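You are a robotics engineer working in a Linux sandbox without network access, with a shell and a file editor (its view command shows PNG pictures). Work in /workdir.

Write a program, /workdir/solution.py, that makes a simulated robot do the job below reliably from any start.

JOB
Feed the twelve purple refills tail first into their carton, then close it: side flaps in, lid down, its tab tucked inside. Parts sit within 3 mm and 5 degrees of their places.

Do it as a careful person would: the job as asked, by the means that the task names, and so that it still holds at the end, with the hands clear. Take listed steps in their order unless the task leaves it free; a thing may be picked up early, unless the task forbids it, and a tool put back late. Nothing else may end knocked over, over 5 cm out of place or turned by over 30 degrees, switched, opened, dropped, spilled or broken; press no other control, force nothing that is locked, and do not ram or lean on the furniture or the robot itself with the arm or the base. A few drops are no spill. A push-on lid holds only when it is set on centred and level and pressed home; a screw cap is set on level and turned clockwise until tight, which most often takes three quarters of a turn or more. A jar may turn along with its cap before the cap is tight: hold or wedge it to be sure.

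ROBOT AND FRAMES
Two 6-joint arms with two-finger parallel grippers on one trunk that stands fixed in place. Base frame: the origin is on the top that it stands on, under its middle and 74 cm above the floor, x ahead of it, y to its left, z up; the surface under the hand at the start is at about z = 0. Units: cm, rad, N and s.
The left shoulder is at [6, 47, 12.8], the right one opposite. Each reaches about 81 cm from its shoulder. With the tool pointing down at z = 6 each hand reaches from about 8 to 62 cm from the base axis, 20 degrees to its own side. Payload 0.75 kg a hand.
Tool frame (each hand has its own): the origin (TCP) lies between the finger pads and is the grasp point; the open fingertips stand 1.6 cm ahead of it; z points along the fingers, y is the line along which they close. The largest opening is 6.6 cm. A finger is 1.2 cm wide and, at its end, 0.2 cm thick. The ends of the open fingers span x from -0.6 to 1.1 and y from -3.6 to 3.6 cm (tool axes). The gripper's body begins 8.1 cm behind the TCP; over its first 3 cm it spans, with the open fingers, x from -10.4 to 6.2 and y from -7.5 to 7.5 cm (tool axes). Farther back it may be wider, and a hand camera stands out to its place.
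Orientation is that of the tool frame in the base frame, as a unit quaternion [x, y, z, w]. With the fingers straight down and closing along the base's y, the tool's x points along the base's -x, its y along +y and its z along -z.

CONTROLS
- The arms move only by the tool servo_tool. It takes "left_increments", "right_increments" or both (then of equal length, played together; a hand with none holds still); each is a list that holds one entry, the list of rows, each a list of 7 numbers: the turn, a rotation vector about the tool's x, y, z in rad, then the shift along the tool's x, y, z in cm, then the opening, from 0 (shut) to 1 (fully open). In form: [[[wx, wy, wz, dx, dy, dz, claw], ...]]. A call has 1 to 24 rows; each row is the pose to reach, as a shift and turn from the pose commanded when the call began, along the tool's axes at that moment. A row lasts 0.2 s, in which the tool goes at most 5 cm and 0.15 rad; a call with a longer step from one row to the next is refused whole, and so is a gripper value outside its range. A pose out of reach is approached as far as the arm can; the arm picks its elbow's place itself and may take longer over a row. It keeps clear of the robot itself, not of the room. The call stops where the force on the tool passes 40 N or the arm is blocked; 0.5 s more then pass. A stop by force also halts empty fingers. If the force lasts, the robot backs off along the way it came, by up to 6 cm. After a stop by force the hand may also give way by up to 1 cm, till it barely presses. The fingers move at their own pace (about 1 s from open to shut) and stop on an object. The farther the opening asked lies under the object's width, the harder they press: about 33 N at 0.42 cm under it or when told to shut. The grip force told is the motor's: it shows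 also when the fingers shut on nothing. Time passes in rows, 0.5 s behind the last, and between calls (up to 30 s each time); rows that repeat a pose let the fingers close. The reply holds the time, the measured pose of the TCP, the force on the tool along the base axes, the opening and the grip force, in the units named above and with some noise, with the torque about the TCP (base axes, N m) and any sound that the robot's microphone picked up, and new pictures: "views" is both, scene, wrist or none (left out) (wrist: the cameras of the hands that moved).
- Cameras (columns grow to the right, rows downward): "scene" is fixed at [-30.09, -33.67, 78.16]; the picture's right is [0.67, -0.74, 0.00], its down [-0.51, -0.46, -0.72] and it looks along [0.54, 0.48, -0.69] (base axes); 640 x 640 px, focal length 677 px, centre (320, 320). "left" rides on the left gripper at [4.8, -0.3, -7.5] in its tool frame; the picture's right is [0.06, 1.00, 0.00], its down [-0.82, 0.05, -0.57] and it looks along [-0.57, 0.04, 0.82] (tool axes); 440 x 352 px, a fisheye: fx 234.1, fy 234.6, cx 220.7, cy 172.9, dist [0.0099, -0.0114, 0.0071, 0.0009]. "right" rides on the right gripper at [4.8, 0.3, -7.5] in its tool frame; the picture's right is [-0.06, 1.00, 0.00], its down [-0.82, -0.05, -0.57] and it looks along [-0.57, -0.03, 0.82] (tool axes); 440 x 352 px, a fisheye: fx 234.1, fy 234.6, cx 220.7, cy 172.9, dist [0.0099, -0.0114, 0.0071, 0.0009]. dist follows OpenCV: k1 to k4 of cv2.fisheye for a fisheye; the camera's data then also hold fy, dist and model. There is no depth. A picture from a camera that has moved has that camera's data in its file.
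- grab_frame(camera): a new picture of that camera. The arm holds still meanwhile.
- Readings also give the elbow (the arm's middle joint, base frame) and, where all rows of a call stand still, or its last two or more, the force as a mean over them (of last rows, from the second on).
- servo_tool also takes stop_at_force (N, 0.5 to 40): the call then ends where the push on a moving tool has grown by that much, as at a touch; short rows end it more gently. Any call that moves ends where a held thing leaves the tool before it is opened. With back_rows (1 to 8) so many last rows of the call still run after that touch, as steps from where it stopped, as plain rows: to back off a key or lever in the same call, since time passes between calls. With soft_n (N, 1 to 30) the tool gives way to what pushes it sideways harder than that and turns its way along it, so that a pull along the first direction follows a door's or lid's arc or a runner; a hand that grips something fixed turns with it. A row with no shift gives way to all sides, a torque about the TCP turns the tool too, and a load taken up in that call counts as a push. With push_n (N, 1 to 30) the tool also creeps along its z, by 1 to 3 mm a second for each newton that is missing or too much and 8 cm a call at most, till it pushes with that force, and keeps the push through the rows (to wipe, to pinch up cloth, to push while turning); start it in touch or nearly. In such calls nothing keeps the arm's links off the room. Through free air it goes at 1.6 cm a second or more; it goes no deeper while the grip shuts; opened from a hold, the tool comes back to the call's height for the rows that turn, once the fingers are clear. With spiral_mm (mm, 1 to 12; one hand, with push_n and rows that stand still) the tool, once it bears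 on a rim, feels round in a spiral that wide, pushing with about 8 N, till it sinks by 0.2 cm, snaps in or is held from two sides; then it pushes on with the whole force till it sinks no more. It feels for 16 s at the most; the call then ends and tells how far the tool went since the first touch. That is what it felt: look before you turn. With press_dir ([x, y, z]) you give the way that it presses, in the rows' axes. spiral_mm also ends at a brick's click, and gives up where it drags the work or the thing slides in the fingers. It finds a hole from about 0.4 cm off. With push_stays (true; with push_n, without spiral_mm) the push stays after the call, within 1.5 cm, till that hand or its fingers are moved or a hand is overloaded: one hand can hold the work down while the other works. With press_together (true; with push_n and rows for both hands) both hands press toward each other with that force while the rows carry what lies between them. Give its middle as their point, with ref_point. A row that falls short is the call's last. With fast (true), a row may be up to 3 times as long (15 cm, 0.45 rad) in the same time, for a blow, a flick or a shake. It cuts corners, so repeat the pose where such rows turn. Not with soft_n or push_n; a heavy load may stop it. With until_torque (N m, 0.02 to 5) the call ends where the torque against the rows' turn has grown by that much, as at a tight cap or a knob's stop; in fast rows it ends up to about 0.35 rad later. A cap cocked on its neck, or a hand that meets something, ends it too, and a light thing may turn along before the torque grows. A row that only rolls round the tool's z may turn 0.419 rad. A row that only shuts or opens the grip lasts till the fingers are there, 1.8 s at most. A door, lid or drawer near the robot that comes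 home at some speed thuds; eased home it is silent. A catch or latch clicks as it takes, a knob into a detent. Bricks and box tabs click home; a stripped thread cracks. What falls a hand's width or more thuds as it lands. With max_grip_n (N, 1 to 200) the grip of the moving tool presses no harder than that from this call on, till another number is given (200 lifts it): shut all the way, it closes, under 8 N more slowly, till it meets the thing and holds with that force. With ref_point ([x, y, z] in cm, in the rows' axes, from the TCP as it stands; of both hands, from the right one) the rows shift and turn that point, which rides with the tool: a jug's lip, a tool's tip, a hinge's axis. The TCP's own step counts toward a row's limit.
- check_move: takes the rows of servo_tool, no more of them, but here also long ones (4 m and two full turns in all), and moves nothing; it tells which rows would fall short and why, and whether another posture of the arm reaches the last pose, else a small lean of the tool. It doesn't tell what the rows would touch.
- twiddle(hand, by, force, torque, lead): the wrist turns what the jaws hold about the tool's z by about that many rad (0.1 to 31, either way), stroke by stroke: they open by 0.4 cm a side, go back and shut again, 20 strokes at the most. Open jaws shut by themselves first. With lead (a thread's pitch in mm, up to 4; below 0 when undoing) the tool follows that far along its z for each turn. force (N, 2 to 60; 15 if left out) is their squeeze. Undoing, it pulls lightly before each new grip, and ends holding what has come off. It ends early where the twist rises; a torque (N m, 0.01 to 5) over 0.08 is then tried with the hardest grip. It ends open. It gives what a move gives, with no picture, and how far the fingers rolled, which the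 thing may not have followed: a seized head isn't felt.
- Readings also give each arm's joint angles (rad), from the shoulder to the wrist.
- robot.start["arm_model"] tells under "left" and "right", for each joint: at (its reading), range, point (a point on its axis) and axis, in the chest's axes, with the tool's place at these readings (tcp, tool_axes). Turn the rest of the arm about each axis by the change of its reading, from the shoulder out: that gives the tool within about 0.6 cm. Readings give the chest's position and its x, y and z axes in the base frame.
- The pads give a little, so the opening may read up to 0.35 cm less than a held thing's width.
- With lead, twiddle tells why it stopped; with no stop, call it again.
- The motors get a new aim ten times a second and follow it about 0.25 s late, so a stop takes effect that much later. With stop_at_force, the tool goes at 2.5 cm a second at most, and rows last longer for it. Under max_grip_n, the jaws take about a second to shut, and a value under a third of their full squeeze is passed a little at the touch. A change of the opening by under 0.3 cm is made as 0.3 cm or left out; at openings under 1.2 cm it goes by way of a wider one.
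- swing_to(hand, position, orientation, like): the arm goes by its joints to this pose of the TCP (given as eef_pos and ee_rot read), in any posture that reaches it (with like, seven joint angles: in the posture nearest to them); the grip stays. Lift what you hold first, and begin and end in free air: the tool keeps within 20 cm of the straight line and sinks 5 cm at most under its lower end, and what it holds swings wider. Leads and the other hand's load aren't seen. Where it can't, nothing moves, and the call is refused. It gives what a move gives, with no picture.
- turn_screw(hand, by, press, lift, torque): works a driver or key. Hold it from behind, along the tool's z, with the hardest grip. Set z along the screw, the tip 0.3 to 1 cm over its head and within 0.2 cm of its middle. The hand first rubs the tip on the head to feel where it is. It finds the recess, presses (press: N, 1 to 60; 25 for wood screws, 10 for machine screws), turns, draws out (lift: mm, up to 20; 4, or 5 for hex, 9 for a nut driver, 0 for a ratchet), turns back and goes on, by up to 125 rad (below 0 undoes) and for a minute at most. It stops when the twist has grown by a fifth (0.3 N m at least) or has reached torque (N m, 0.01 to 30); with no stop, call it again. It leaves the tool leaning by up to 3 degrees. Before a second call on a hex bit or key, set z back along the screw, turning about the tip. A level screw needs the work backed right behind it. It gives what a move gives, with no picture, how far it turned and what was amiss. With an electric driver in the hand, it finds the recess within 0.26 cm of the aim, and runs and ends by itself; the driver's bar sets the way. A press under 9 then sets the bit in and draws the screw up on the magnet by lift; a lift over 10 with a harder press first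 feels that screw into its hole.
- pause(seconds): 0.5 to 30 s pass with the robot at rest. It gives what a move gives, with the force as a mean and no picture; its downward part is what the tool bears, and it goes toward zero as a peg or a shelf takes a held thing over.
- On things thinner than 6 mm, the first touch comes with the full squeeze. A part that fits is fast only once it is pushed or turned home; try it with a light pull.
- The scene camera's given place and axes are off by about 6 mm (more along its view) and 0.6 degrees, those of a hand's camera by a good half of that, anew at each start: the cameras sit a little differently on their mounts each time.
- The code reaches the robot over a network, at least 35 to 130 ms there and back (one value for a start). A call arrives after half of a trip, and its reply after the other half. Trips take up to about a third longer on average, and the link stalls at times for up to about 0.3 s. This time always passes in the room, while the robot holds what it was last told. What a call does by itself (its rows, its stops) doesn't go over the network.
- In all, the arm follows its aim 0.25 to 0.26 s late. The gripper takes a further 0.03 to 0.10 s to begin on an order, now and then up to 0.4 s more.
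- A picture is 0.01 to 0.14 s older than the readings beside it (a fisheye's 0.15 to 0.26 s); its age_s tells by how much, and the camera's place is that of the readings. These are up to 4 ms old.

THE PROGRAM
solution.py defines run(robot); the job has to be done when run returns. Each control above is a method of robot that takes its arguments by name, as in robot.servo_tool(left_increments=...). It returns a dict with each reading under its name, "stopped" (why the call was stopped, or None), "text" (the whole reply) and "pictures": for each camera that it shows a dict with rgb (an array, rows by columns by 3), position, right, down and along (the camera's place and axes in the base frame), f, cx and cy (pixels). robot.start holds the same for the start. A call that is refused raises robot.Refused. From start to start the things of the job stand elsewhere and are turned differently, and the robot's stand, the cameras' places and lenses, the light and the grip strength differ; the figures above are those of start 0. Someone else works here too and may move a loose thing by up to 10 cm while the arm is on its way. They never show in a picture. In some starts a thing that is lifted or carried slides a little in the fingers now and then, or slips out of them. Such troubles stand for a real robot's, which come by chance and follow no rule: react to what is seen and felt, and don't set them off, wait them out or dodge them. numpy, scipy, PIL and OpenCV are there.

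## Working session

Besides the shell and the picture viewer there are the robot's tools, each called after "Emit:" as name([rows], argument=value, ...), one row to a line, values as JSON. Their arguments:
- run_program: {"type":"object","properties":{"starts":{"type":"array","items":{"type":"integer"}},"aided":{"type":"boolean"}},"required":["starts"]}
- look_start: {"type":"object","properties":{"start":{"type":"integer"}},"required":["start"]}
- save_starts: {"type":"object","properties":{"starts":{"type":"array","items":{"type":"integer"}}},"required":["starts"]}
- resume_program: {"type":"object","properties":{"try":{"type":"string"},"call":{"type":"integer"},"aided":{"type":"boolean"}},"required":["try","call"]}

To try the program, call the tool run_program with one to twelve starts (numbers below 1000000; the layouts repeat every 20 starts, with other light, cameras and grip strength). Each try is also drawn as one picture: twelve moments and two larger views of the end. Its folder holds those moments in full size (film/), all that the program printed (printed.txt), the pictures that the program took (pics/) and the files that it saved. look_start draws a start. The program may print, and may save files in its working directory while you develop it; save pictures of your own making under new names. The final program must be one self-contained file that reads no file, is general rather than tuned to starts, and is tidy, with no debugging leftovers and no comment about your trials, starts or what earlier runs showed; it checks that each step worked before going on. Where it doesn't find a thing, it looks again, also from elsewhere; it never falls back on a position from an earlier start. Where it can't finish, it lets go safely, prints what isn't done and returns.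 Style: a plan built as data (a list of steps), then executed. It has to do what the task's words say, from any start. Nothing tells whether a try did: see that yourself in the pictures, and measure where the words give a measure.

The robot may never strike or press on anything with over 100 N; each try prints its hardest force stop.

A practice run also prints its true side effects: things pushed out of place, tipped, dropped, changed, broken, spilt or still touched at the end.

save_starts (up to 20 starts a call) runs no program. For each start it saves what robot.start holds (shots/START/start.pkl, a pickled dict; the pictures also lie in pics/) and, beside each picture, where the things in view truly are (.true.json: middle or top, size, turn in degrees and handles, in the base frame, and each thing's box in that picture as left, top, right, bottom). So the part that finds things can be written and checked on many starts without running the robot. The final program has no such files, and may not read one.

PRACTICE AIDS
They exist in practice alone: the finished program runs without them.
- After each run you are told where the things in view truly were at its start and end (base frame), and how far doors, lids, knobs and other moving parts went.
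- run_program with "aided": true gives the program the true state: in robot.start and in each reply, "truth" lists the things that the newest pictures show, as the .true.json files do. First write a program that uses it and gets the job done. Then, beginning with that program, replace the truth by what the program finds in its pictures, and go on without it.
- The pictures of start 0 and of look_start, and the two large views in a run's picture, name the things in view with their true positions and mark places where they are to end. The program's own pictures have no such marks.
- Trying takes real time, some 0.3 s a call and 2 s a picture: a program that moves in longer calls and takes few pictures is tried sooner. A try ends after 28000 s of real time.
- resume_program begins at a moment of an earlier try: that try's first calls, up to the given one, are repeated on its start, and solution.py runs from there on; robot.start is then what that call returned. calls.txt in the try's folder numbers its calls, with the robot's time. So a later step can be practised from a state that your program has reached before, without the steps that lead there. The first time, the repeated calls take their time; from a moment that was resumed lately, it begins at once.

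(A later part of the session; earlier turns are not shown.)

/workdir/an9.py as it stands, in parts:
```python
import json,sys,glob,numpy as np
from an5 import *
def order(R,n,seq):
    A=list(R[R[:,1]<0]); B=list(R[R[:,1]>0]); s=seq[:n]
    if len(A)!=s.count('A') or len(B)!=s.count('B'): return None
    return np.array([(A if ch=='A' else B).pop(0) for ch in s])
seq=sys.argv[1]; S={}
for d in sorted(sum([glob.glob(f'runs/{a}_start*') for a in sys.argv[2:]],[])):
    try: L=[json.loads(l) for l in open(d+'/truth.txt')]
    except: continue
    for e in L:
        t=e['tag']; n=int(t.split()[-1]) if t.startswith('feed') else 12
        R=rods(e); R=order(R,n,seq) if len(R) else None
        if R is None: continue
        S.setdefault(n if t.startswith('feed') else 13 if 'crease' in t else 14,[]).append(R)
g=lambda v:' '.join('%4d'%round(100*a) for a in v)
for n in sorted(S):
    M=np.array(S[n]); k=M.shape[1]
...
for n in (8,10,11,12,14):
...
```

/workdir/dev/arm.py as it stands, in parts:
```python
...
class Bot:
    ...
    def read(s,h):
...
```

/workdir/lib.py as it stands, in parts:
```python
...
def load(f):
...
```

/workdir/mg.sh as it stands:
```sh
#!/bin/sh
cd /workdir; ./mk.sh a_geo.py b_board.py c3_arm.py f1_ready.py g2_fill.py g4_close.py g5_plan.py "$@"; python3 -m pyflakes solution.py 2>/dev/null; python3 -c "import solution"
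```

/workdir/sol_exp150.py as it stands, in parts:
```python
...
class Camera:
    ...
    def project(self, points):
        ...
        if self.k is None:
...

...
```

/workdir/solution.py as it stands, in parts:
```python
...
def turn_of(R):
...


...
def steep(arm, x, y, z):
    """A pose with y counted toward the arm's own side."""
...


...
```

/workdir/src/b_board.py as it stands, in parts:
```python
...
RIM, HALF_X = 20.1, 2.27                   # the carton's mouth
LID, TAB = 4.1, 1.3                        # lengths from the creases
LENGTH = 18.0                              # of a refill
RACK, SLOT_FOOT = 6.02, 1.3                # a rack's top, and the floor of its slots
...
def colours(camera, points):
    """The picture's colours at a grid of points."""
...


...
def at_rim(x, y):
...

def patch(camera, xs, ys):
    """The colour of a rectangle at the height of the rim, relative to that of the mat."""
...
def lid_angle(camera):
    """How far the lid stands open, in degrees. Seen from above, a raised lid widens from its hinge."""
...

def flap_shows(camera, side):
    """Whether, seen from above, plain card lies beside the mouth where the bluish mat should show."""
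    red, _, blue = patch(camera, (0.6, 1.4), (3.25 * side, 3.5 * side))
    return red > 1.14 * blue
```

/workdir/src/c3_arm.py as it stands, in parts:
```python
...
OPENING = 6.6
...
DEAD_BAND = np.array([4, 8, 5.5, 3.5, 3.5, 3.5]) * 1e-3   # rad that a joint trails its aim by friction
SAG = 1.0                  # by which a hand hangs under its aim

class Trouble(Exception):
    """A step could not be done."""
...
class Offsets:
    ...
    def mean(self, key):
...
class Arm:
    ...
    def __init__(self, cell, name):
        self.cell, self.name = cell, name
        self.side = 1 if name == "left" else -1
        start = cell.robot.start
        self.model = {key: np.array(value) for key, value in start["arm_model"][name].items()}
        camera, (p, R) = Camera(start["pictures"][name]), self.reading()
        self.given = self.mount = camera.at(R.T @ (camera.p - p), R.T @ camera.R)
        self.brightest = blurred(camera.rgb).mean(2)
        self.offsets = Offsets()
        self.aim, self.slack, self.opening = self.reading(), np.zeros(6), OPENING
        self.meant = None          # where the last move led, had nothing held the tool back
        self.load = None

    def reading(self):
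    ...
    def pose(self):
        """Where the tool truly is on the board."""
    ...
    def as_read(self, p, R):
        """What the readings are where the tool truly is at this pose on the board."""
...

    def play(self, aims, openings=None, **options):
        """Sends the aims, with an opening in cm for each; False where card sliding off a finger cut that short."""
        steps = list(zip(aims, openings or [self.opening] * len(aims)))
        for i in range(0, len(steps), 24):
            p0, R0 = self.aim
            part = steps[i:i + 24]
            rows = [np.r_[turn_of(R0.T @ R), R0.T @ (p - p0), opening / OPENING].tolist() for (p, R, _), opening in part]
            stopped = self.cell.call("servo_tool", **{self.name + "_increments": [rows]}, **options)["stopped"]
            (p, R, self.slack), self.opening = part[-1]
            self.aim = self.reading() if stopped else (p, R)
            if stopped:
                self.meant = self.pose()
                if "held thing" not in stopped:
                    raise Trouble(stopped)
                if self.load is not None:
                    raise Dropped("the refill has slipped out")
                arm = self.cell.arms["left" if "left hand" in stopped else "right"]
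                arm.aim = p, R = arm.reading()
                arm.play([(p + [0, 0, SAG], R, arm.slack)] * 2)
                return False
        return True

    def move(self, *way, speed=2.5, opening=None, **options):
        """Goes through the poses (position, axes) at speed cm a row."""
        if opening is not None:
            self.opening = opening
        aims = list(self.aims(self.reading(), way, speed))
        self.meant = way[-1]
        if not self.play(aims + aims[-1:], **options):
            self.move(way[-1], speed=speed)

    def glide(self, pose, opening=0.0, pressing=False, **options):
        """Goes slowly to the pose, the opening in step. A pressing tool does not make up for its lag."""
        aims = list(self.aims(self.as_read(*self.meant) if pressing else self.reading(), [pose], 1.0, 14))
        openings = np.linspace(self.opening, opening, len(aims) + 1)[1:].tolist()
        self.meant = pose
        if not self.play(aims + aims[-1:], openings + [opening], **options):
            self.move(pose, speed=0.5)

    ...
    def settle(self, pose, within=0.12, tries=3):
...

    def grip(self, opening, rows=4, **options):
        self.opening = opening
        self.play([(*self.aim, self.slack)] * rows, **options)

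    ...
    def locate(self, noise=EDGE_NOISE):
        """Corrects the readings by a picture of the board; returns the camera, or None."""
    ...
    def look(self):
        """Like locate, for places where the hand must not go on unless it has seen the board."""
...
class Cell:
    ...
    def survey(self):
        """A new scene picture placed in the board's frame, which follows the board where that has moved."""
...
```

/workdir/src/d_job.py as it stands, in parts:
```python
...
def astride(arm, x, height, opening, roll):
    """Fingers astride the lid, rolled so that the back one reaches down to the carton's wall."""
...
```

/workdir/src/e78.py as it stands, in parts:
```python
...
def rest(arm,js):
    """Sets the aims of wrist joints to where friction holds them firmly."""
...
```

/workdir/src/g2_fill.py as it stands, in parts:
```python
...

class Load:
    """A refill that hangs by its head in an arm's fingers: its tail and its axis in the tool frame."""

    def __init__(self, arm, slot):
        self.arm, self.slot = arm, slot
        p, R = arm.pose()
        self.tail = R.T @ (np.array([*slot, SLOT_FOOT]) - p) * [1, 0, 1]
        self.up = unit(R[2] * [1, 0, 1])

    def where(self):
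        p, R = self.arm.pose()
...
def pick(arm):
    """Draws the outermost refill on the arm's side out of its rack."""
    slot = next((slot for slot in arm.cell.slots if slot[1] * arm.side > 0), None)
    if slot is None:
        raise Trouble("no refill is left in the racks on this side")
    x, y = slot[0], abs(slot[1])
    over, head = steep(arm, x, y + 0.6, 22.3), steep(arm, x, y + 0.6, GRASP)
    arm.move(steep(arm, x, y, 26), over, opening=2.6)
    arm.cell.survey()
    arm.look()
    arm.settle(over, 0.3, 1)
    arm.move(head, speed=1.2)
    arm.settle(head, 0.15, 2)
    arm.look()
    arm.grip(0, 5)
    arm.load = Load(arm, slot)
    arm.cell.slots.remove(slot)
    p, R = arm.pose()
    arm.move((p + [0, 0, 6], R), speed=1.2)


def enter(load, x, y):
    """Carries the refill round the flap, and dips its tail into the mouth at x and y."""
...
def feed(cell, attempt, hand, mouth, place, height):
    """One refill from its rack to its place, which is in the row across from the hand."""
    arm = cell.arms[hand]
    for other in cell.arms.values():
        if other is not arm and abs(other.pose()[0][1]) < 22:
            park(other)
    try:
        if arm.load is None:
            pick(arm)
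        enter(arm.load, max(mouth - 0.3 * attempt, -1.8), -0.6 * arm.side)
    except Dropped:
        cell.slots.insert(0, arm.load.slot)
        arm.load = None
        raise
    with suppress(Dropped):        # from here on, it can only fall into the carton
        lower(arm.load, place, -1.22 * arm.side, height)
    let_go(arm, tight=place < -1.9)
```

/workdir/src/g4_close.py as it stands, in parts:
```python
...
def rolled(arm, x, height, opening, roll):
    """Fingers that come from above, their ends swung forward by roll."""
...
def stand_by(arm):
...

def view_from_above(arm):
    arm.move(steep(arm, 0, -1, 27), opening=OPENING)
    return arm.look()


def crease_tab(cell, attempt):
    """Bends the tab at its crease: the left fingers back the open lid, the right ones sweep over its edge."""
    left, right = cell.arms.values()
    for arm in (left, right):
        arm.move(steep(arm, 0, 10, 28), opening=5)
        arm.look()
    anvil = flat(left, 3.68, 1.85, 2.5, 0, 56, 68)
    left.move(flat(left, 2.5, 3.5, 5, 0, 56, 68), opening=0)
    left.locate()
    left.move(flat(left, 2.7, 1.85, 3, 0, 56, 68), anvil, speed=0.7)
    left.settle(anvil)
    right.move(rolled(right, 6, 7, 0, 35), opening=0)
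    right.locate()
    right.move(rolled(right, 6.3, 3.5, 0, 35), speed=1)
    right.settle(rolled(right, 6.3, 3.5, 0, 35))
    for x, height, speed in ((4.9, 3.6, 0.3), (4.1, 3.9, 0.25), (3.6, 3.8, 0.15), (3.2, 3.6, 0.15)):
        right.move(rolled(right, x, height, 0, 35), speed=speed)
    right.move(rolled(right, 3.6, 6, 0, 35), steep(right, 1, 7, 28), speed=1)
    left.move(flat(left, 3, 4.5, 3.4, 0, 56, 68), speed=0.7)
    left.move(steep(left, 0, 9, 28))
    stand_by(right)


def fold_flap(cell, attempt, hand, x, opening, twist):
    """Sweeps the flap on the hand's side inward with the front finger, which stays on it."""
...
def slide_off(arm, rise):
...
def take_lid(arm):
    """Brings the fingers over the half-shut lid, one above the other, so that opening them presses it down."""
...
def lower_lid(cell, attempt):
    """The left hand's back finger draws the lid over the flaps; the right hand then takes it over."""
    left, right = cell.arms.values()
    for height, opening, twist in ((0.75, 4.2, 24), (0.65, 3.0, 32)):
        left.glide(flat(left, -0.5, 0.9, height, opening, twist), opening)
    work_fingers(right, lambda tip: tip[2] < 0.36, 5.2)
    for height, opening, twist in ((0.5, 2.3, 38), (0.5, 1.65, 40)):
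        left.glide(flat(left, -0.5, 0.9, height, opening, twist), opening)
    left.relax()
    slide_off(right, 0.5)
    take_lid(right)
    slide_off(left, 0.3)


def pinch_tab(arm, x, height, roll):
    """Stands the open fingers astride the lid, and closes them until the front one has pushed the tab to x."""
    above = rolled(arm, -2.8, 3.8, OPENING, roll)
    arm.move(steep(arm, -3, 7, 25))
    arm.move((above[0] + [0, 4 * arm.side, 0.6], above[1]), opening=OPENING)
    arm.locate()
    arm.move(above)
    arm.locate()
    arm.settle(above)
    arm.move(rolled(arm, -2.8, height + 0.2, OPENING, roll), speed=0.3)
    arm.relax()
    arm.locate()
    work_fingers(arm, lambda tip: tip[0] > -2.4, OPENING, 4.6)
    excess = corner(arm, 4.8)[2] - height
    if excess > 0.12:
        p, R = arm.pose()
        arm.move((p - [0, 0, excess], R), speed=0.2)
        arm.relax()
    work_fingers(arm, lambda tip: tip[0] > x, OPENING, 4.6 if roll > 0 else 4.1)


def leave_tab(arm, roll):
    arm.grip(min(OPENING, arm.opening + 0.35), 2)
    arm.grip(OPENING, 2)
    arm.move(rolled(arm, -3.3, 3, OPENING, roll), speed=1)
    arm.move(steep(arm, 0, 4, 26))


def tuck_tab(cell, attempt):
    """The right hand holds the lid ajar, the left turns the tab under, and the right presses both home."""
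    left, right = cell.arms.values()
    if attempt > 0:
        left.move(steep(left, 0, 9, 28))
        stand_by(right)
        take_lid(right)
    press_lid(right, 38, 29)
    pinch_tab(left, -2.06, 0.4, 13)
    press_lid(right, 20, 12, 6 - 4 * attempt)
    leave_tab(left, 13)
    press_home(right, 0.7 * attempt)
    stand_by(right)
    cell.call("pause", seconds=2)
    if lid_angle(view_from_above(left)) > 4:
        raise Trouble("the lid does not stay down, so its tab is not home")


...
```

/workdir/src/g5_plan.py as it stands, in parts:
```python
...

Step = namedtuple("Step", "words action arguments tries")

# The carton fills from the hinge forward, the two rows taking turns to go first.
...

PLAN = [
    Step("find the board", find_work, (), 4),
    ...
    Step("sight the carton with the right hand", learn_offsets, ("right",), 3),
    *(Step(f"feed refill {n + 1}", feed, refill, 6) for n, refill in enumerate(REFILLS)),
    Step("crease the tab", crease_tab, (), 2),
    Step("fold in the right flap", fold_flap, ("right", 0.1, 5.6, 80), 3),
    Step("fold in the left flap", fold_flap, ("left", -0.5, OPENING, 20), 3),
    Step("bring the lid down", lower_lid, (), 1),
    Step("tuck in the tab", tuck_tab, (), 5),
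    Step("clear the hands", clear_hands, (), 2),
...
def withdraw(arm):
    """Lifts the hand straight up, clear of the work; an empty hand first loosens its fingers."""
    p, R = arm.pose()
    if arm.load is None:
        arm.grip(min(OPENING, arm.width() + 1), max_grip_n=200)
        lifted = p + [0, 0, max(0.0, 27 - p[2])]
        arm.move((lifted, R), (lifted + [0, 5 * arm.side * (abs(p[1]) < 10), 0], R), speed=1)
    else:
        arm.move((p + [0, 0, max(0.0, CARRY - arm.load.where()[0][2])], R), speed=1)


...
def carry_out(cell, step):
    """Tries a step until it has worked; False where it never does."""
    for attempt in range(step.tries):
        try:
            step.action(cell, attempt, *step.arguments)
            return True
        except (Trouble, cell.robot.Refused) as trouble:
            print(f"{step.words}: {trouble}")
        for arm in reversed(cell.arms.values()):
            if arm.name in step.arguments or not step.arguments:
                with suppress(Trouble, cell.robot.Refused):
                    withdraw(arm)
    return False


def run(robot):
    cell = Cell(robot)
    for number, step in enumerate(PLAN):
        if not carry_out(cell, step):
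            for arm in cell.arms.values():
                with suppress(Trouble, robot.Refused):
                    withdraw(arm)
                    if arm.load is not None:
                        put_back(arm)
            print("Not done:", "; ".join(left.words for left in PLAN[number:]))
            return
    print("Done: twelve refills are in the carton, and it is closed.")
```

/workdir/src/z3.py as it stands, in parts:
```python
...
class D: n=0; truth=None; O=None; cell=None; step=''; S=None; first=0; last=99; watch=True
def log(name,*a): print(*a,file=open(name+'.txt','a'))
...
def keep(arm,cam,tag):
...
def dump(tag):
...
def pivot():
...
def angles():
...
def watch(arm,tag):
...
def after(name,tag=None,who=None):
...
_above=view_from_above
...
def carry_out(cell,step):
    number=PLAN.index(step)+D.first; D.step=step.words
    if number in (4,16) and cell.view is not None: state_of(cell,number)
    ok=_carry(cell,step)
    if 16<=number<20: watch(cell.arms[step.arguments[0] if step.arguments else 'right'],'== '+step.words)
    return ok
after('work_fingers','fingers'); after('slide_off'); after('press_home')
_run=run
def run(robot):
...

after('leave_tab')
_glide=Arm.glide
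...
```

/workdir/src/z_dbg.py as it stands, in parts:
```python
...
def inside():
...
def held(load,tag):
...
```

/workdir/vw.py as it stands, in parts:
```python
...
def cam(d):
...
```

```bash
cd /workdir; python3 an9.py ABBAABBAABBA 151; python3 an8.py 151; python3 an7.py 151; cat an5.py | head -30
```

```text
 1(10) dx  -19                                                         L 2.4
 2(10) dx    5  -20                                                    L 3.4 3.9
 3(10) dx    5  -14    3                                               L 3.4 3.7 3.8
 4(10) dx   11   -9   12  -13                                          L 2.9 3.6 3.6 4.0
 5(10) dx   12   -4   13   -3   11                                     L 2.7 3.4 3.4 3.7 3.6
 6(10) dx   13   -4   14    2   17   -9                                L 2.6 3.1 3.1 3.6 3.6 4.1
 7(10) dx   14   -3   14    4   16   -3    9                           L 2.6 3.1 3.1 3.6 3.6 3.9 4.0
 8(10) dx   16   -2   13    7   10    5   16   -3                      L 2.6 3.0 3.0 3.5 3.5 3.8 3.8 4.1
 9(10) dx   16   -1   11    7   10    3   16    2   14                 L 2.6 3.0 3.0 3.5 3.5 3.8 3.8 4.1 4.6
10(10) dx   15   -3   10    4    8    5   12    6   17   -4            L 2.5 2.8 2.8 3.6 3.5 3.8 3.8 3.9 3.9 4.2
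11(10) dx   10   -7    5    1    3    4   10    4    9    4   22       L 2.5 2.7 2.7 3.4 3.4 3.6 3.6 3.9 3.9 4.0 3.9
12(10) dx   18    3   12   13   13   13   21   11   15   22   19    6  L 1.9 2.1 2.1 3.0 3.0 3.0 3.0 3.2 3.1 3.3 3.2 3.1
13(18) dx   17    7   16   10   13   19   25   12   16   24   29    9  L 2.0 2.1 2.1 3.0 3.0 3.0 3.0 3.1 3.1 3.2 3.1 3.2
14(19) dx   20    8   17   14   13   19   25   11   17   24   27    7  L 1.9 2.0 2.0 2.9 2.9 3.0 3.0 3.1 3.2 3.2 3.3 2.9
 8     y   121  122  124  121  121  116  113  112                      sd    7   10    7    7    7    9   13    7
10     y   118  125  126  118  121  120  117  113  115  113            sd    6    7    5    7    5   10   17    9   16   10
11     y   117  128  130  116  116  124  121  113  113  119  119       sd    5    6    0    5    7   10   14    9   15    8    9
12     y   125  122  123  123  127  118  116  122  122  116  120  120  sd    7    6    5    8    9   12   17    6   19    9    8   11
14     y   127  119  121  126  129  118  118  123  117  119  116  122  sd    6    6    6    5    8   10   12    8   22    6   12   12
       sd    5    7    5    5    7    4   10    6    8    7    7   15
start1384 4 dx  15   4  12  12  17   9  20  13  10  20  30   8  y 120 130 120 118 110 130 130 118 120 110 130 100  worst 0.31
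start6000 4 dx  17  15  22  12  17  24  33  13  28  28  30  23  y 130 120 123 125 130 100 130 120 120 120 130 112  worst 0.39
start6021 7 dx  26   4  12  16  17  17  19  13  28  17  14 -18  y 123 126 126 123 126 124 121 126  74 126 106 124  worst 0.62
start6042 4 dx   7  -1   9   4   7  14  20   3   5  26  20   5  y 127 112 123 120 127 123 112 120 120 120 130 120  worst 0.27
start6063 4 dx  17   7  12  12  17  14  13  13  18  18  18  13  y 130 110 120 130 130 100 120 122 130 115 120 120  worst 0.33
start6085 8 dx  18   2  18  13  16  21  19  17   9  22  27  13  y 125 118 124 124 129 115 124 114 130 120 111 125  worst 0.33
start6107 2 dx  27  17  17  22   2  22  48   3  13  33  43   3  y 130 120 120 130 140 120  75 130 140 120 110 130  worst 0.73
start6129 6 dx  19  12  22   9   4  17  33   5  18  30  30  16  y 130 120 120 130 132 125 118 127 127 118 128 127  worst 0.35
start6151 4 dx  20   4   9  22  19  14  20  23  18  20  30   3  y 120 123 120 120 120 130 120 120 120 130 120  92  worst 0.38
start6176 4 dx  17   7  19   2   7  24  30   3   8  28  30  13  y 123 120 120 130 127 118 118 127 123 107 127 123  worst 0.36
fill 10 carton [0. 0.] pivot [-0.09 -0.01]
  dx [0.18 0.03 0.12 0.13 0.13 0.13 0.21 0.11 0.15 0.22 0.19 0.06]
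  y  [1.25 1.22 1.23 1.23 1.27 1.18 1.16 1.22 1.22 1.16 1.2  1.2 ]
  T  [ 1.51  1.33  0.77  0.64 -0.01 -0.01 -0.59 -0.72 -1.32 -1.27 -1.94 -2.06]
  H  [ 2.11  1.99  1.43  1.58  0.93  0.93  0.35  0.28 -0.34 -0.25 -0.94 -1.08]
creased 18 carton [0. 0.] pivot [-0.08 -0.06]
  dx [0.17 0.07 0.16 0.1  0.13 0.19 0.25 0.12 0.16 0.24 0.29 0.09]
  y  [1.24 1.2  1.22 1.24 1.24 1.2  1.23 1.2  1.16 1.21 1.24 1.13]
  T  [ 1.49  1.37  0.81  0.61 -0.01  0.05 -0.55 -0.7  -1.31 -1.24 -1.83 -2.05]
  H  [ 2.11  2.03  1.47  1.55  0.92  0.99  0.39  0.28 -0.34 -0.24 -0.86 -1.04]
later 19 carton [0. 0.] pivot [-0.06 -0.07]
  dx [0.2  0.08 0.17 0.14 0.13 0.19 0.25 0.11 0.17 0.24 0.27 0.07]
  y  [1.27 1.19 1.21 1.26 1.29 1.18 1.18 1.23 1.17 1.19 1.16 1.22]
  T  [ 1.54  1.4   0.84  0.67  0.01  0.06 -0.55 -0.7  -1.29 -1.24 -1.87 -2.01]
  H  [ 2.11  2.01  1.46  1.57  0.92  0.98  0.38  0.25 -0.33 -0.25 -0.85 -1.11]
ysum 0 2.25 3 c 0.28 next s 0.61 prev s 0.48
ysum 2.25 2.35 7 c 0.05 next s 0.61 prev s 0.61
ysum 2.35 2.45 14 c 0.03 next s 0.65 prev s 0.60
ysum 2.45 2.53 22 c 0.05 next s 0.62 prev s 0.60
ysum 2.53 2.7 4 c -0.10 next s 0.48 prev s 0.69
151_start1384 lef1 lid0 rig1 tuc83
  fill ABABABABBABA C 17 16 11 11 5 4 -2 -2 -8 -9 -14 -17 | T 14 13 6 8 0 -1 -7 -7 -13 -14 -19 -20 | L 223233333332 y 231213131230 worst 0.31 bad 1
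  last ABABABBABABA C 18 17 11 11 5 5 -1 -2 -7 -8 -13 -15 | T 15 14 6 8 0 0 -6 -7 -12 -13 -18 -20 | L 223233333333 y 232213321230 worst 0.34 bad 3 ight flap
     cr117:223233333333 le117:22233334433 gl103:22233333333 fi76:22233334433 sl43:22233333333 sl42:223333334 fi28:223333344 fi29:23344 le8:23334 pr0:23344
151_start6000 lef1 lid0 rig1 tuc83
  fill ABBAABBAABAB C 18 17 12 11 5 5 0 -2 -7 -7 -14 -14 | T 15 14 9 6 0 0 -5 -8 -13 -13 -20 -20 | L 222333344444 y 323230322223 worst 0.34 bad 2
  last ABBABABAABBA C 18 18 12 11 6 5 0 -2 -7 -7 -13 -14 | T 15 15 9 6 1 0 -5 -8 -13 -13 -19 -20 | L 222333344444 y 322203322231 worst 0.40 bad 4 ight flap
     cr121:222333344444 le121:22233344444 gl43:2223334444 sl39:233444 fi30:344 fi10:34 pr0:33
151_start6021 lef1 lid0 rig1 tuc83
  fill ABABABABABBA C 19 16 12 11 5 5 -2 -2 -7 -8 -17 -18 | T 16 13 7 8 0 0 -7 -7 -12 -13 -20 -20 | L 223233333321 y 131323230312 worst 0.66 bad 2
  last ABABABABABBA C 18 16 11 11 5 5 -2 -2 -7 -9 -14 -19 | T 15 13 6 8 0 0 -7 -7 -11 -14 -19 -20 | L 223233333331 y 323232310203 worst 0.57 bad 2 glide
     cr120:223233333321 ri120:223233333331 le119:223233334331 gl74:223233333331 fi74:22323333331 gl40:2223333331 sl41:23333330 fi30:23333430 fi30:333430 fi11:33430 fi5:33330 le5:33430 pr0:33433
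151_start6042 lef1 lid0 rig1 tuc83
  fill ABABABBABABA C 17 16 10 10 4 4 -2 -3 -8 -10 -15 -16 | T 14 11 5 5 -1 -1 -7 -8 -13 -15 -20 -21 | L 233333333333 y 222323222232 worst 0.21 bad 0
  last ABABBABABABA C 17 17 11 11 5 4 -1 -3 -7 -9 -14 -15 | T 14 12 6 6 0 -1 -6 -8 -12 -14 -19 -20 | L 233333333333 y 312223122232 worst 0.30 bad 1 ight flap
     cr121:233333333333 le120:23334334433 gl102:23334343333 gl76:23334443333 gl55:23334443334 gl41:23334343334 sl41:23334444434 sl40:2344334 fi30:2344434 fi31:43 fi31:434 fi23:44 fi14:33 fi4:43
151_start6063 lef1 lid0 rig1 tuc83
  fill ABABABABABAB C 18 17 11 11 5 4 -2 -2 -8 -8 -15 -15 | T 15 14 6 8 0 -1 -7 -7 -13 -13 -21 -20 | L 223233333343 y 313230223122 worst 0.31 bad 1
  last ABABABABABAB C 18 17 11 11 5 5 -2 -2 -8 -8 -15 -15 | T 15 14 6 8 0 0 -7 -7 -13 -13 -21 -20 | L 223233333343 y 313230323122 worst 0.34 bad 1 ight flap
     cr120:223233333334 ri120:223233333343 le119:22233333343 gl102:22233333434 fi75:22233333334 gl58:22233333434 gl43:22233333343 sl42:22233333444 sl41:23333444 fi38:23333443 fi33:3444 fi32:344 fi11:34 pr0:33
151_start6085 lef1 lid0 rig1 tuc83
  fill ABABABABBABA C 18 16 11 11 5 5 -2 -2 -8 -9 -14 -15 | T 15 13 6 8 0 0 -7 -7 -13 -14 -19 -20 | L 223233333333 y 323231221413 worst 0.30 bad 1
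  last ABABBAABBABA C 18 16 11 11 5 4 -2 -2 -8 -9 -14 -15 | T 15 13 8 8 1 0 -7 -6 -12 -13 -19 -20 | L 222233333333 y 413104211404 worst 0.38 bad 2 fingers
     cr121:222333333333 ri121:223233333333 le121:222333333333 gl73:223233333333 fi73:222233333333 gl58:23233333333 sl41:33333333 fi30:3333 fi12:3344 fi2:3333
151_start6107 lef1 lid0 rig1 tuc83
  fill ABABBABABABA C 19 18 12 11 5 4 1 -3 -7 -8 -12 -15 | T 17 15 7 8 0 -1 -4 -9 -13 -13 -20 -21 | L 123233344354 y 323224032413 worst 0.74 bad 2
  last ABABBABABABA C 19 18 12 12 6 3 2 -3 -6 -9 -12 -17 | T 17 16 9 10 1 0 -3 -8 -11 -14 -18 -22 | L 112132333343 y 323224032413 worst 0.73 bad 3 ight flap
     cr120:11213233433 ri120:112132333343 le119:11132333343 gl41:11132333243 sl42:12323243 fi28:12333243 fi24:334
151_start6129 lef1 lid0 rig1 tuc83
  fill ABBABABABABA C 19 17 12 11 5 4 0 -2 -7 -8 -15 -16 | T 16 14 9 6 0 -1 -5 -7 -13 -13 -20 -21 | L 222333334333 y 322324131323 worst 0.39 bad 2
  last ABBABABABABA C 18 18 12 11 5 4 0 -3 -7 -8 -13 -14 | T 16 15 9 6 0 -1 -5 -8 -13 -13 -19 -20 | L 122333334344 y 322333232333 worst 0.34 bad 2 glide
     cr115:222333334344 gl101:122333334344 gl75:12233334344 sl42:133333344 fi35:13333344 fi27:3334 fi19:3344 fi8:334 fi8:333 pr0:334
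151_start6151 lef1 lid0 rig1 tuc83
  fill ABABABABABBA C 18 16 12 10 5 4 -1 -2 -8 -8 -14 -16 | T 15 13 7 7 0 -1 -6 -7 -13 -13 -19 -21 | L 223233333333 y 232223222320 worst 0.30 bad 1
  last ABABABABBABA C 19 17 12 11 6 5 -1 -1 -7 -8 -13 -16 | T 16 14 7 8 1 0 -6 -6 -12 -13 -18 -21 | L 223233333333 y 222223223220 worst 0.40 bad 2 ight flap
     cr120:223233333333 le120:22233333333 sl41:2233333333 fi26:233333 fi10:233444 fi8:233333
151_start6176 lef1 lid0 rig1 tuc83
  fill ABBABABABABA C 18 17 11 10 5 4 -1 -3 -7 -9 -14 -15 | T 15 14 8 5 0 -1 -6 -8 -12 -14 -19 -21 | L 222333333334 y 322313130323 worst 0.41 bad 2
  last ABBABABABABA C 18 17 12 10 6 4 0 -3 -7 -9 -13 -15 | T 15 14 9 5 1 -1 -5 -8 -12 -14 -18 -21 | L 222333333334 y 222322221232 worst 0.34 bad 3 ight flap
     cr124:222333333334 le124:22233333334 gl99:22233332222 gl58:22233332223 gl37:22233333223 sl37:2333233 fi26:2333333 fi25:33
import json,sys,glob,numpy as np
np.set_printoptions(precision=2,suppress=True,linewidth=190)
P=np.repeat([1.63,.98,.33,-.33,-.98,-1.63],2)
def rods(e):
    O=np.array(e['O']); R=[]
    for t in e['truth']:
        if t['name']=='purple ink refill' and abs(t['centre'][1]-O[1])<4 and t['centre'][2]<12:
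            c=np.array(t['centre'])-O; s=9*abs(np.cos(np.radians(t['tilt']))); y=np.radians(t['yaw'])
            R.append((c[0],c[1],c[0]-s*np.cos(y),c[1]-s*np.sin(y),c[0]+s*np.cos(y),c[1]+s*np.sin(y),90-t['tilt']))
    return np.array(sorted(R,key=lambda r:-r[0]))
f=lambda v:' '.join('%d'%round(10*a) for a in v)
if __name__=='__main__':
  for d in sorted(sum([glob.glob(f'runs/{a}_start*') for a in sys.argv[1:]],[])):
    try: L=[json.loads(l) for l in open(d+'/truth.txt')]
    except: continue
    L=[e for e in L if isinstance(e,dict) and str(e.get('tag')).startswith(('feed refill 12','refill 12'))]
    for e in L[-1:]:
        R=rods(e)
        if len(R)>9: print(d[5:],''.join('AB'[int(r[1]>0)] for r in R),'C',f(R[:,0]),'| T',f(R[:,4]),'| L',''.join('%d'%min(9,a) for a in R[:,6]))
```

```bash
cd /workdir; grep -h "refill 9 " runs/151_start6021/held.txt; grep -h "refill 7 " runs/151_start6107/held.txt; grep -h "refill 12 " runs/151_start6151/held.txt;  cat runs/151_start6021/fill.txt runs/151_start6107/fill.txt | cut -c1-150; python3 - <<'EOF'
import glob,re,numpy as np
for tag in ('mouth','low'):
  for h in 'lr':
    V=[]
    for f in glob.glob('/workdir/runs/151_start*/held.txt'):
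        for l in open(f):
            m=re.search(r' %s %s \[(.*?)\] ([\d.]+)'%(h,tag),l)
            if m: V.append([float(a) for a in m.group(1).split()]+[float(m.group(2))])
    V=np.array(V); print(tag,h,len(V),np.median(V,0).round(2),V.std(0).round(2),np.sort(V[:,1])[[0,1,2,-3,-2,-1]])
EOF
```

```text
290 feed refill 9 l mouth [ 0.06 -0.09 -0.05] 90 w 0.20
294 feed refill 9 l low [-0.02 -0.15  0.01] 88
231 feed refill 7 r mouth [-0.12  0.07 -0.24] 90 w 0.16
235 feed refill 7 r low [ 0.    0.11 -0.04] 88
376 feed refill 12 l mouth [-0.09 -0.08 -0.12] 90 w 0.20
382 feed refill 12 l low [ 0.06 -0.01  0.03] 89
58 1 c-1-1 15 L2 y3
100 2 c-1+1 17 14 L34 y23
125 3 c-1+1 17 14 10 L344 y233
158 4 c-0-1 17 15 11 9 L3444 y3122
185 5 c-0-1 17 15 11 9 5 L34444 y31223
218 6 c-0+1 18 15 11 10 5 3 L233334 y233122
246 7 c-0+1 18 16 11 10 5 3 -2 L2333344 y2331222
275 8 c-0+0 18 16 11 11 5 4 -2 -3 L23333444 y32223112
304 9 c-0+0 18 16 11 11 5 4 -1 -2 -8 L233334444 y322231120
340 10 c-0+1 19 16 11 11 5 4 -1 -2 -7 -10 L2333344444 y1313231303
382 11 c-1+1 18 15 11 10 4 4 -2 -2 -8 -9 -14 L22323343444 y13132323031
412 12 c-1+1 19 16 12 11 5 5 -2 -2 -7 -8 -17 -18 L223233333321 y131323230312
66 1 c-0-1 13 L2 y3
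95 2 c-0-1 17 15 L44 y31
122 3 c-0+0 16 15 10 L444 y212
153 4 c-0-1 18 16 11 9 L3444 y3123
185 5 c-0-1 18 16 11 9 4 L34444 y31231
216 6 c-0+1 18 16 11 10 5 2 L344444 y233102
245 7 c-0+1 18 16 11 10 5 3 -3 L3444445 y2331020
274 8 c-0+1 18 16 11 10 4 4 -1 -3 L33344444 y23321301
308 9 c-0-1 18 17 11 10 4 4 -1 -3 -8 L333444444 y312332031
339 10 c-0-1 18 16 11 10 4 4 -1 -3 -9 -10 L3334444444 y3223220222
370 11 c-1+0 17 15 10 9 3 3 -2 -4 -10 -11 -16 L33344444444 y22322202220
403 12 c-1+0 19 18 12 11 5 4 1 -3 -7 -8 -12 -15 L123233344354 y323224032413
mouth l 60 [ 0.   -0.12 -0.16 90.  ] [0.06 0.07 0.11 0.18] [-0.28 -0.25 -0.25  0.    0.02  0.03]
mouth r 60 [-1.0e-01  5.0e-02 -1.6e-01  9.0e+01] [0.06 0.06 0.07 0.  ] [-0.11 -0.05 -0.04  0.17  0.18  0.21]
low l 60 [ 1.0e-02 -6.0e-02 -4.0e-02  8.8e+01] [0.04 0.06 0.11 0.22] [-0.2  -0.16 -0.16  0.03  0.03  0.05]
low r 60 [-4.0e-02  5.0e-02 -6.0e-02  8.8e+01] [0.04 0.05 0.06 0.28] [-0.08 -0.07 -0.06  0.14  0.15  0.15]
```

```bash
cd /workdir; cat > t62.py <<'EOF'
import glob,pickle,numpy as np,cv2,sys
from vw import cam
rows=[]
for s in (1384,6021,6063,6107,6151):
    ims=[]
    F=sorted(glob.glob(f'runs/151_start{s}/*_fill.pkl'))
    for n in (0,1,2,5,8,10,11):
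        d=pickle.load(open(F[n],'rb')); c=cam(d)
        X,Y=np.meshgrid(np.arange(3,-3,-1/28),np.arange(3,-3,-1/26),indexing='ij')
        uv=c.project(np.stack([X,Y,X*0+19.5],-1)).astype(np.float32)
        o=cv2.remap(c.rgb,uv[...,0],uv[...,1],cv2.INTER_CUBIC); ims.append((255*(o/255.)**.6).astype(np.uint8))
    rows.append(np.hstack(ims))
cv2.imwrite('v.png',np.vstack(rows)[...,::-1])
EOF
python3 t62.py
```

```text
(no output)
```

View /workdir/v.png

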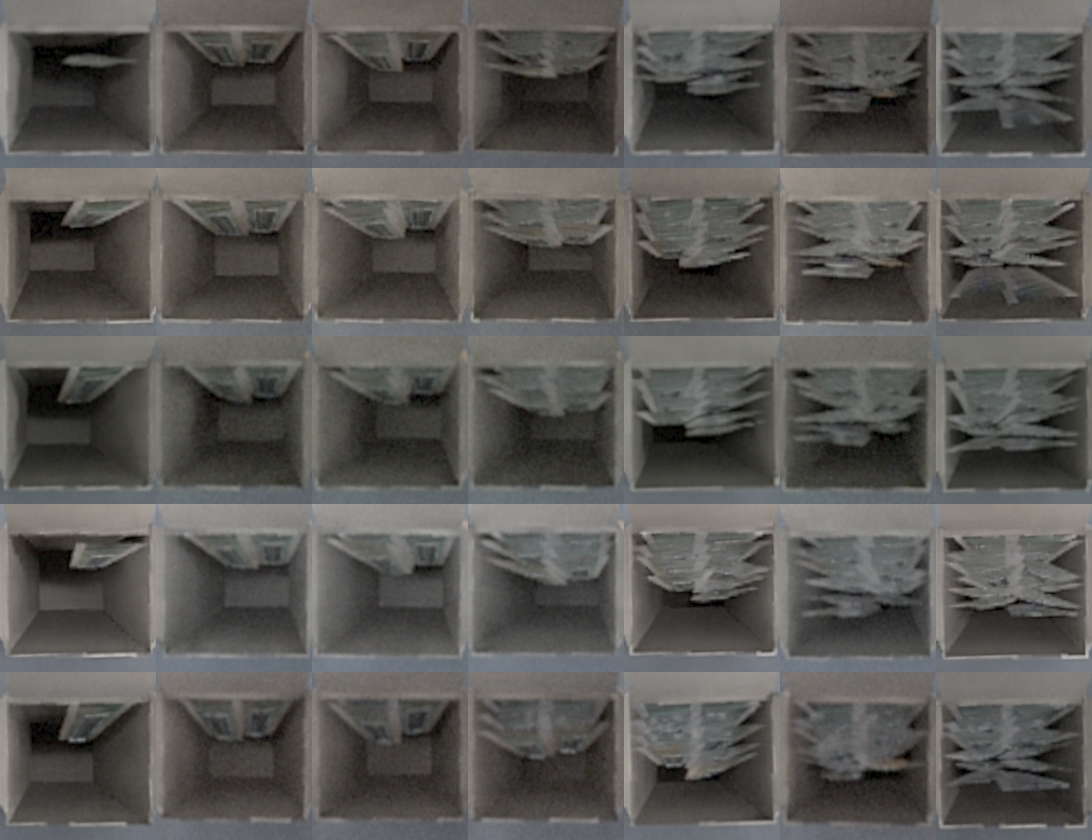

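```bash
cd /workdir; cp -r src src_old5; python3 - <<'EOF'
import re
def sub(f,a,b,n=1):
    s=open('src/'+f).read(); assert s.count(a)>=1,(f,a); open('src/'+f,'w').write(s.replace(a,b) if n==0 else s.replace(a,b,n))
sub('b_board.py','''def flap_shows(camera, side):''','''def crease_shows(camera):
    """Whether, seen from over the open lid, the tab's white outside shows next to the lid's grey inside."""
    grid = at_rim(np.arange(2.9, 4.7, 0.05)[:, None], np.linspace(-1.9, 1.9, 30)) + [0, 0, 4.5]
    blue = np.median(colours(camera, grid)[..., 2], axis=1) + 1
    return (np.minimum(blue[5:-2], blue[7:]) / blue[:-7]).max() > 1.17


def flap_shows(camera, side):''')
sub('b_board.py','''LID, TAB = 4.1, 1.3                        # lengths from the creases
''','')
sub('c3_arm.py','''        self.meant = None          # where the last move led, had nothing held the tool back
''','')
sub('c3_arm.py','''                self.meant = self.pose()
''','')
sub('c3_arm.py','''        self.meant = way[-1]
''','')
sub('c3_arm.py','''    def glide(self, pose, opening=0.0, pressing=False, **options):
        """Goes slowly to the pose, the opening in step. A pressing tool does not make up for its lag."""
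        aims = list(self.aims(self.as_read(*self.meant) if pressing else self.reading(), [pose], 1.0, 14))
        openings = np.linspace(self.opening, opening, len(aims) + 1)[1:].tolist()
        self.meant = pose
        if not self.play(aims + aims[-1:], openings + [opening], **options):''','''    def glide(self, pose, opening):
        """Goes slowly to the pose, the opening in step."""
        aims = list(self.aims(self.reading(), [pose], 1.0, 14))
        openings = np.linspace(self.opening, opening, len(aims) + 1)[1:].tolist()
        if not self.play(aims + aims[-1:], openings + [opening]):''')
sub('c3_arm.py','''        self.meant = pose
''','')
sub('c3_arm.py','def play(self, aims, openings=None, **options):','def play(self, aims, openings=None):')
sub('c3_arm.py','''            rows = [np.r_[turn_of(R0.T @ R), R0.T @ (p - p0), opening / OPENING].tolist() for (p, R, _), opening in part]
''','''            rows = [np.r_[turn_of(R0.T @ R), R0.T @ (p - p0), width / OPENING].tolist() for (p, R, _), width in part]
''')
sub('c3_arm.py','''[rows]}, **options)["stopped"]''','''[rows]})["stopped"]''')
sub('c3_arm.py','def move(self, *way, speed=2.5, opening=None, **options):','def move(self, *way, speed=2.5, opening=None):')
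sub('c3_arm.py','if not self.play(aims + aims[-1:], **options):','if not self.play(aims + aims[-1:]):')
sub('c3_arm.py','''    def grip(self, opening, rows=4, **options):
        self.opening = opening
        self.play([(*self.aim, self.slack)] * rows, **options)''','''    def grip(self, opening, rows=4):
        self.opening = opening
        self.play([(*self.aim, self.slack)] * rows)''')
sub('c3_arm.py','SAG = 1.0                  # by','SAG = 1.0                                  # by')
sub('g5_plan.py',', max_grip_n=200)',')')
sub('g4_close.py','''def view_from_above(arm):
    arm.move(steep(arm, 0, -1, 27), opening=OPENING)
    return arm.look()
''','''def view_from_above(arm, x=0.0, z=27.0):
    arm.move(steep(arm, x, -1, z), opening=OPENING)
    return arm.look()
''')
sub('g4_close.py','''    for arm in (left, right):
        arm.move(steep(arm, 0, 10, 28), opening=5)
        arm.look()
''','''    cell.survey()
    for arm in (left, right):
        arm.move(steep(arm, 0, 10, 28), opening=5)
        arm.look()
''')
sub('g4_close.py','''    right.move(rolled(right, 6, 7, 0, 35), opening=0)
    right.locate()
    right.move(rolled(right, 6.3, 3.5, 0, 35), speed=1)
    right.settle(rolled(right, 6.3, 3.5, 0, 35))
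    for x, height, speed in ((4.9, 3.6, 0.3), (4.1, 3.9, 0.25), (3.6, 3.8, 0.15), (3.2, 3.6, 0.15)):
        right.move(rolled(right, x, height, 0, 35), speed=speed)
''','''    wider = min(attempt, 2)        # a later sweep begins farther back and runs lower
    behind = rolled(right, 6.3 + 0.5 * wider, 3.5 - 0.3 * wider, 0, 35)
    right.move(rolled(right, 6 + 0.5 * wider, 7, 0, 35), opening=0)
    right.locate()
    right.move(behind, speed=1)
    right.settle(behind)
    for x, height, speed in ((4.9, 3.6, 0.3), (4.1, 3.9, 0.25), (3.6, 3.8, 0.15), (3.2, 3.6, 0.15)):
        right.move(rolled(right, x, height - 0.12 * wider, 0, 35), speed=speed)
''')
sub('g4_close.py','''    left.move(steep(left, 0, 9, 28))
    stand_by(right)


def fold_flap''','''    left.move(steep(left, 0, 9, 28.5))
    stand_by(right)
    camera = view_from_above(left, 4, 28.5)
    left.move(steep(left, 0, 9, 28.5))
    if not crease_shows(camera):
        raise Trouble("the tab is still straight")


def fold_flap''')
sub('g4_close.py','''    slide_off(left, 0.3)
''','''    slide_off(left, 0.3)
    left.move(steep(left, 0, 7, 27))
    camera = view_from_above(left)
    if lid_angle(camera) > 70 or flap_shows(camera, 1) or flap_shows(camera, -1):
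        raise Trouble("the lid does not lie over both flaps")
    left.move(steep(left, 0, 7, 27))
''')
sub('g4_close.py','''def pinch_tab(arm, x, height, roll):
    """Stands the open fingers astride the lid, and closes them until the front one has pushed the tab to x."""
    above = rolled(arm, -2.8, 3.8, OPENING, roll)
''','''def astride(arm, x, height):
    return rolled(arm, x, height, OPENING, 13)


def pinch_tab(arm, x, height):
    """Stands the open fingers astride the lid, and closes them until the front one has pushed the tab to x."""
    above = astride(arm, -2.8, 3.8)
''')
sub('g4_close.py','rolled(arm, -2.8, height + 0.2, OPENING, roll)','astride(arm, -2.8, height + 0.2)')
sub('g4_close.py','4.6 if roll > 0 else 4.1','4.6')
sub('g4_close.py','def leave_tab(arm, roll):','def leave_tab(arm):')
sub('g4_close.py','rolled(arm, -3.3, 3, OPENING, roll)','astride(arm, -3.3, 3)')
sub('g4_close.py','pinch_tab(left, -2.06, 0.4, 13)','pinch_tab(left, -2.06, 0.4)')
sub('g4_close.py','leave_tab(left, 13)','leave_tab(left)')
sub('g4_close.py','''        stand_by(right)
        take_lid(right)''','''        stand_by(right)
        cell.survey()
        take_lid(right)''')
sub('g5_plan.py','''Step = namedtuple("Step", "words action arguments tries")
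''','''# A step is tried up to tries times; before it is tried again, the steps in redo are repeated.
Step = namedtuple("Step", "words action arguments tries redo", defaults=[()])
''')
sub('g5_plan.py','''PLAN = [''','''FLAPS = [
    Step("fold in the right flap", fold_flap, ("right", 0.1, 5.6, 80), 3),
    Step("fold in the left flap", fold_flap, ("left", -0.5, OPENING, 20), 3),
]

PLAN = [''')
sub('g5_plan.py','''    Step("crease the tab", crease_tab, (), 2),
    Step("fold in the right flap", fold_flap, ("right", 0.1, 5.6, 80), 3),
    Step("fold in the left flap", fold_flap, ("left", -0.5, OPENING, 20), 3),
    Step("bring the lid down", lower_lid, (), 1),
''','''    Step("crease the tab", crease_tab, (), 4),
    *FLAPS,
    Step("bring the lid down", lower_lid, (), 2, FLAPS),
''')
sub('g5_plan.py','''    for attempt in range(step.tries):
        try:''','''    for attempt in range(step.tries):
        if attempt > 0 and not all(carry_out(cell, earlier) for earlier in step.redo):
            break
        try:''')
sub('g5_plan.py','"; ".join(left.words for left in PLAN[number:])','"; ".join(rest.words for rest in PLAN[number:])')
sub('g2_fill.py','-1.22 * arm.side','-1.24 * arm.side')
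sub('g2_fill.py','''        enter(arm.load, max(mouth - 0.3 * attempt, -1.8), -0.6 * arm.side)''','''        forward, outward = ENTRIES[attempt]
        enter(arm.load, max(mouth - forward, -1.8), -outward * arm.side)''')
sub('g2_fill.py','''

class Load:''','''# Where a tail is tried at the mouth: how far in front of the planned x, and how far out in its row.
ENTRIES = [(0, 0.6), (0.3, 0.6), (0.6, 0.6), (0.15, 0.8), (0.45, 0.8), (0.9, 0.6), (-0.2, 0.6), (1.2, 0.8)]


class Load:''')
sub('g5_plan.py','feed, refill, 6)','feed, refill, len(ENTRIES))')
s=open('src/z3.py').read()
s=s.replace('''def view_from_above(arm):
    cam=_above(arm); keep(arm,cam,'top'); log('ob',D.n,'TOP %.1f'%lid_angle(cam),flap_shows(cam,1),flap_shows(cam,-1),angles(),pivot()); return cam''','''def view_from_above(arm,*a):
    cam=_above(arm,*a); keep(arm,cam,'top')
    if a:
        grid = at_rim(np.arange(2.9, 4.7, 0.05)[:, None], np.linspace(-1.9, 1.9, 30)) + [0, 0, 4.5]
        blue = np.median(colours(cam, grid)[..., 2], axis=1) + 1
        log('ob',D.n,'TOP crease %.2f'%(np.minimum(blue[5:-2], blue[7:]) / blue[:-7]).max(),angles(),pivot()); dump('creased')
    else:
        r=[patch(cam,(0.6, 1.4), (3.25 * s, 3.5 * s)) for s in (1,-1)]
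        log('ob',D.n,'TOP %.1f'%lid_angle(cam),'white %.2f'%patch(cam, (-1, 1.5), (-2, 1)).mean(),*('%.2f'%(q[0]/q[2]) for q in r),angles(),pivot()); dump('top')
    return cam''')
s=s[:s.index("after('leave_tab')")]
s=s.replace("after('work_fingers','fingers'); after('slide_off'); after('press_home')\n","")
s=s.replace("    if 16<=number<20: watch(cell.arms[step.arguments[0] if step.arguments else 'right'],'== '+step.words)\n","")
s+='''
_ll=lower_lid
def ll(cell,attempt):
    try: _ll(cell,attempt)
    except Trouble as t:
        if 'both flaps' not in str(t): raise
        print('ALARM',t); a=cell.arms['left']; a.move(steep(a,0,7,27))
PLAN[19]=PLAN[19]._replace(action=ll)
'''
open('src/z4.py','w').write(s)
EOF
./mg.sh; grep -n "LID\b\|TAB\b\|meant\|options\|HALF_X" solution.py; ./mg.sh z4.py
```

```text
130:RIM, HALF_X = 20.1, 2.27                   # the carton's mouth
306:    y = start + slope * (HALF_X - x)
312:    return np.degrees(np.arctan2(widening * (camera.p[2] - RIM), width + widening * (HALF_X - camera.p[0])))
```

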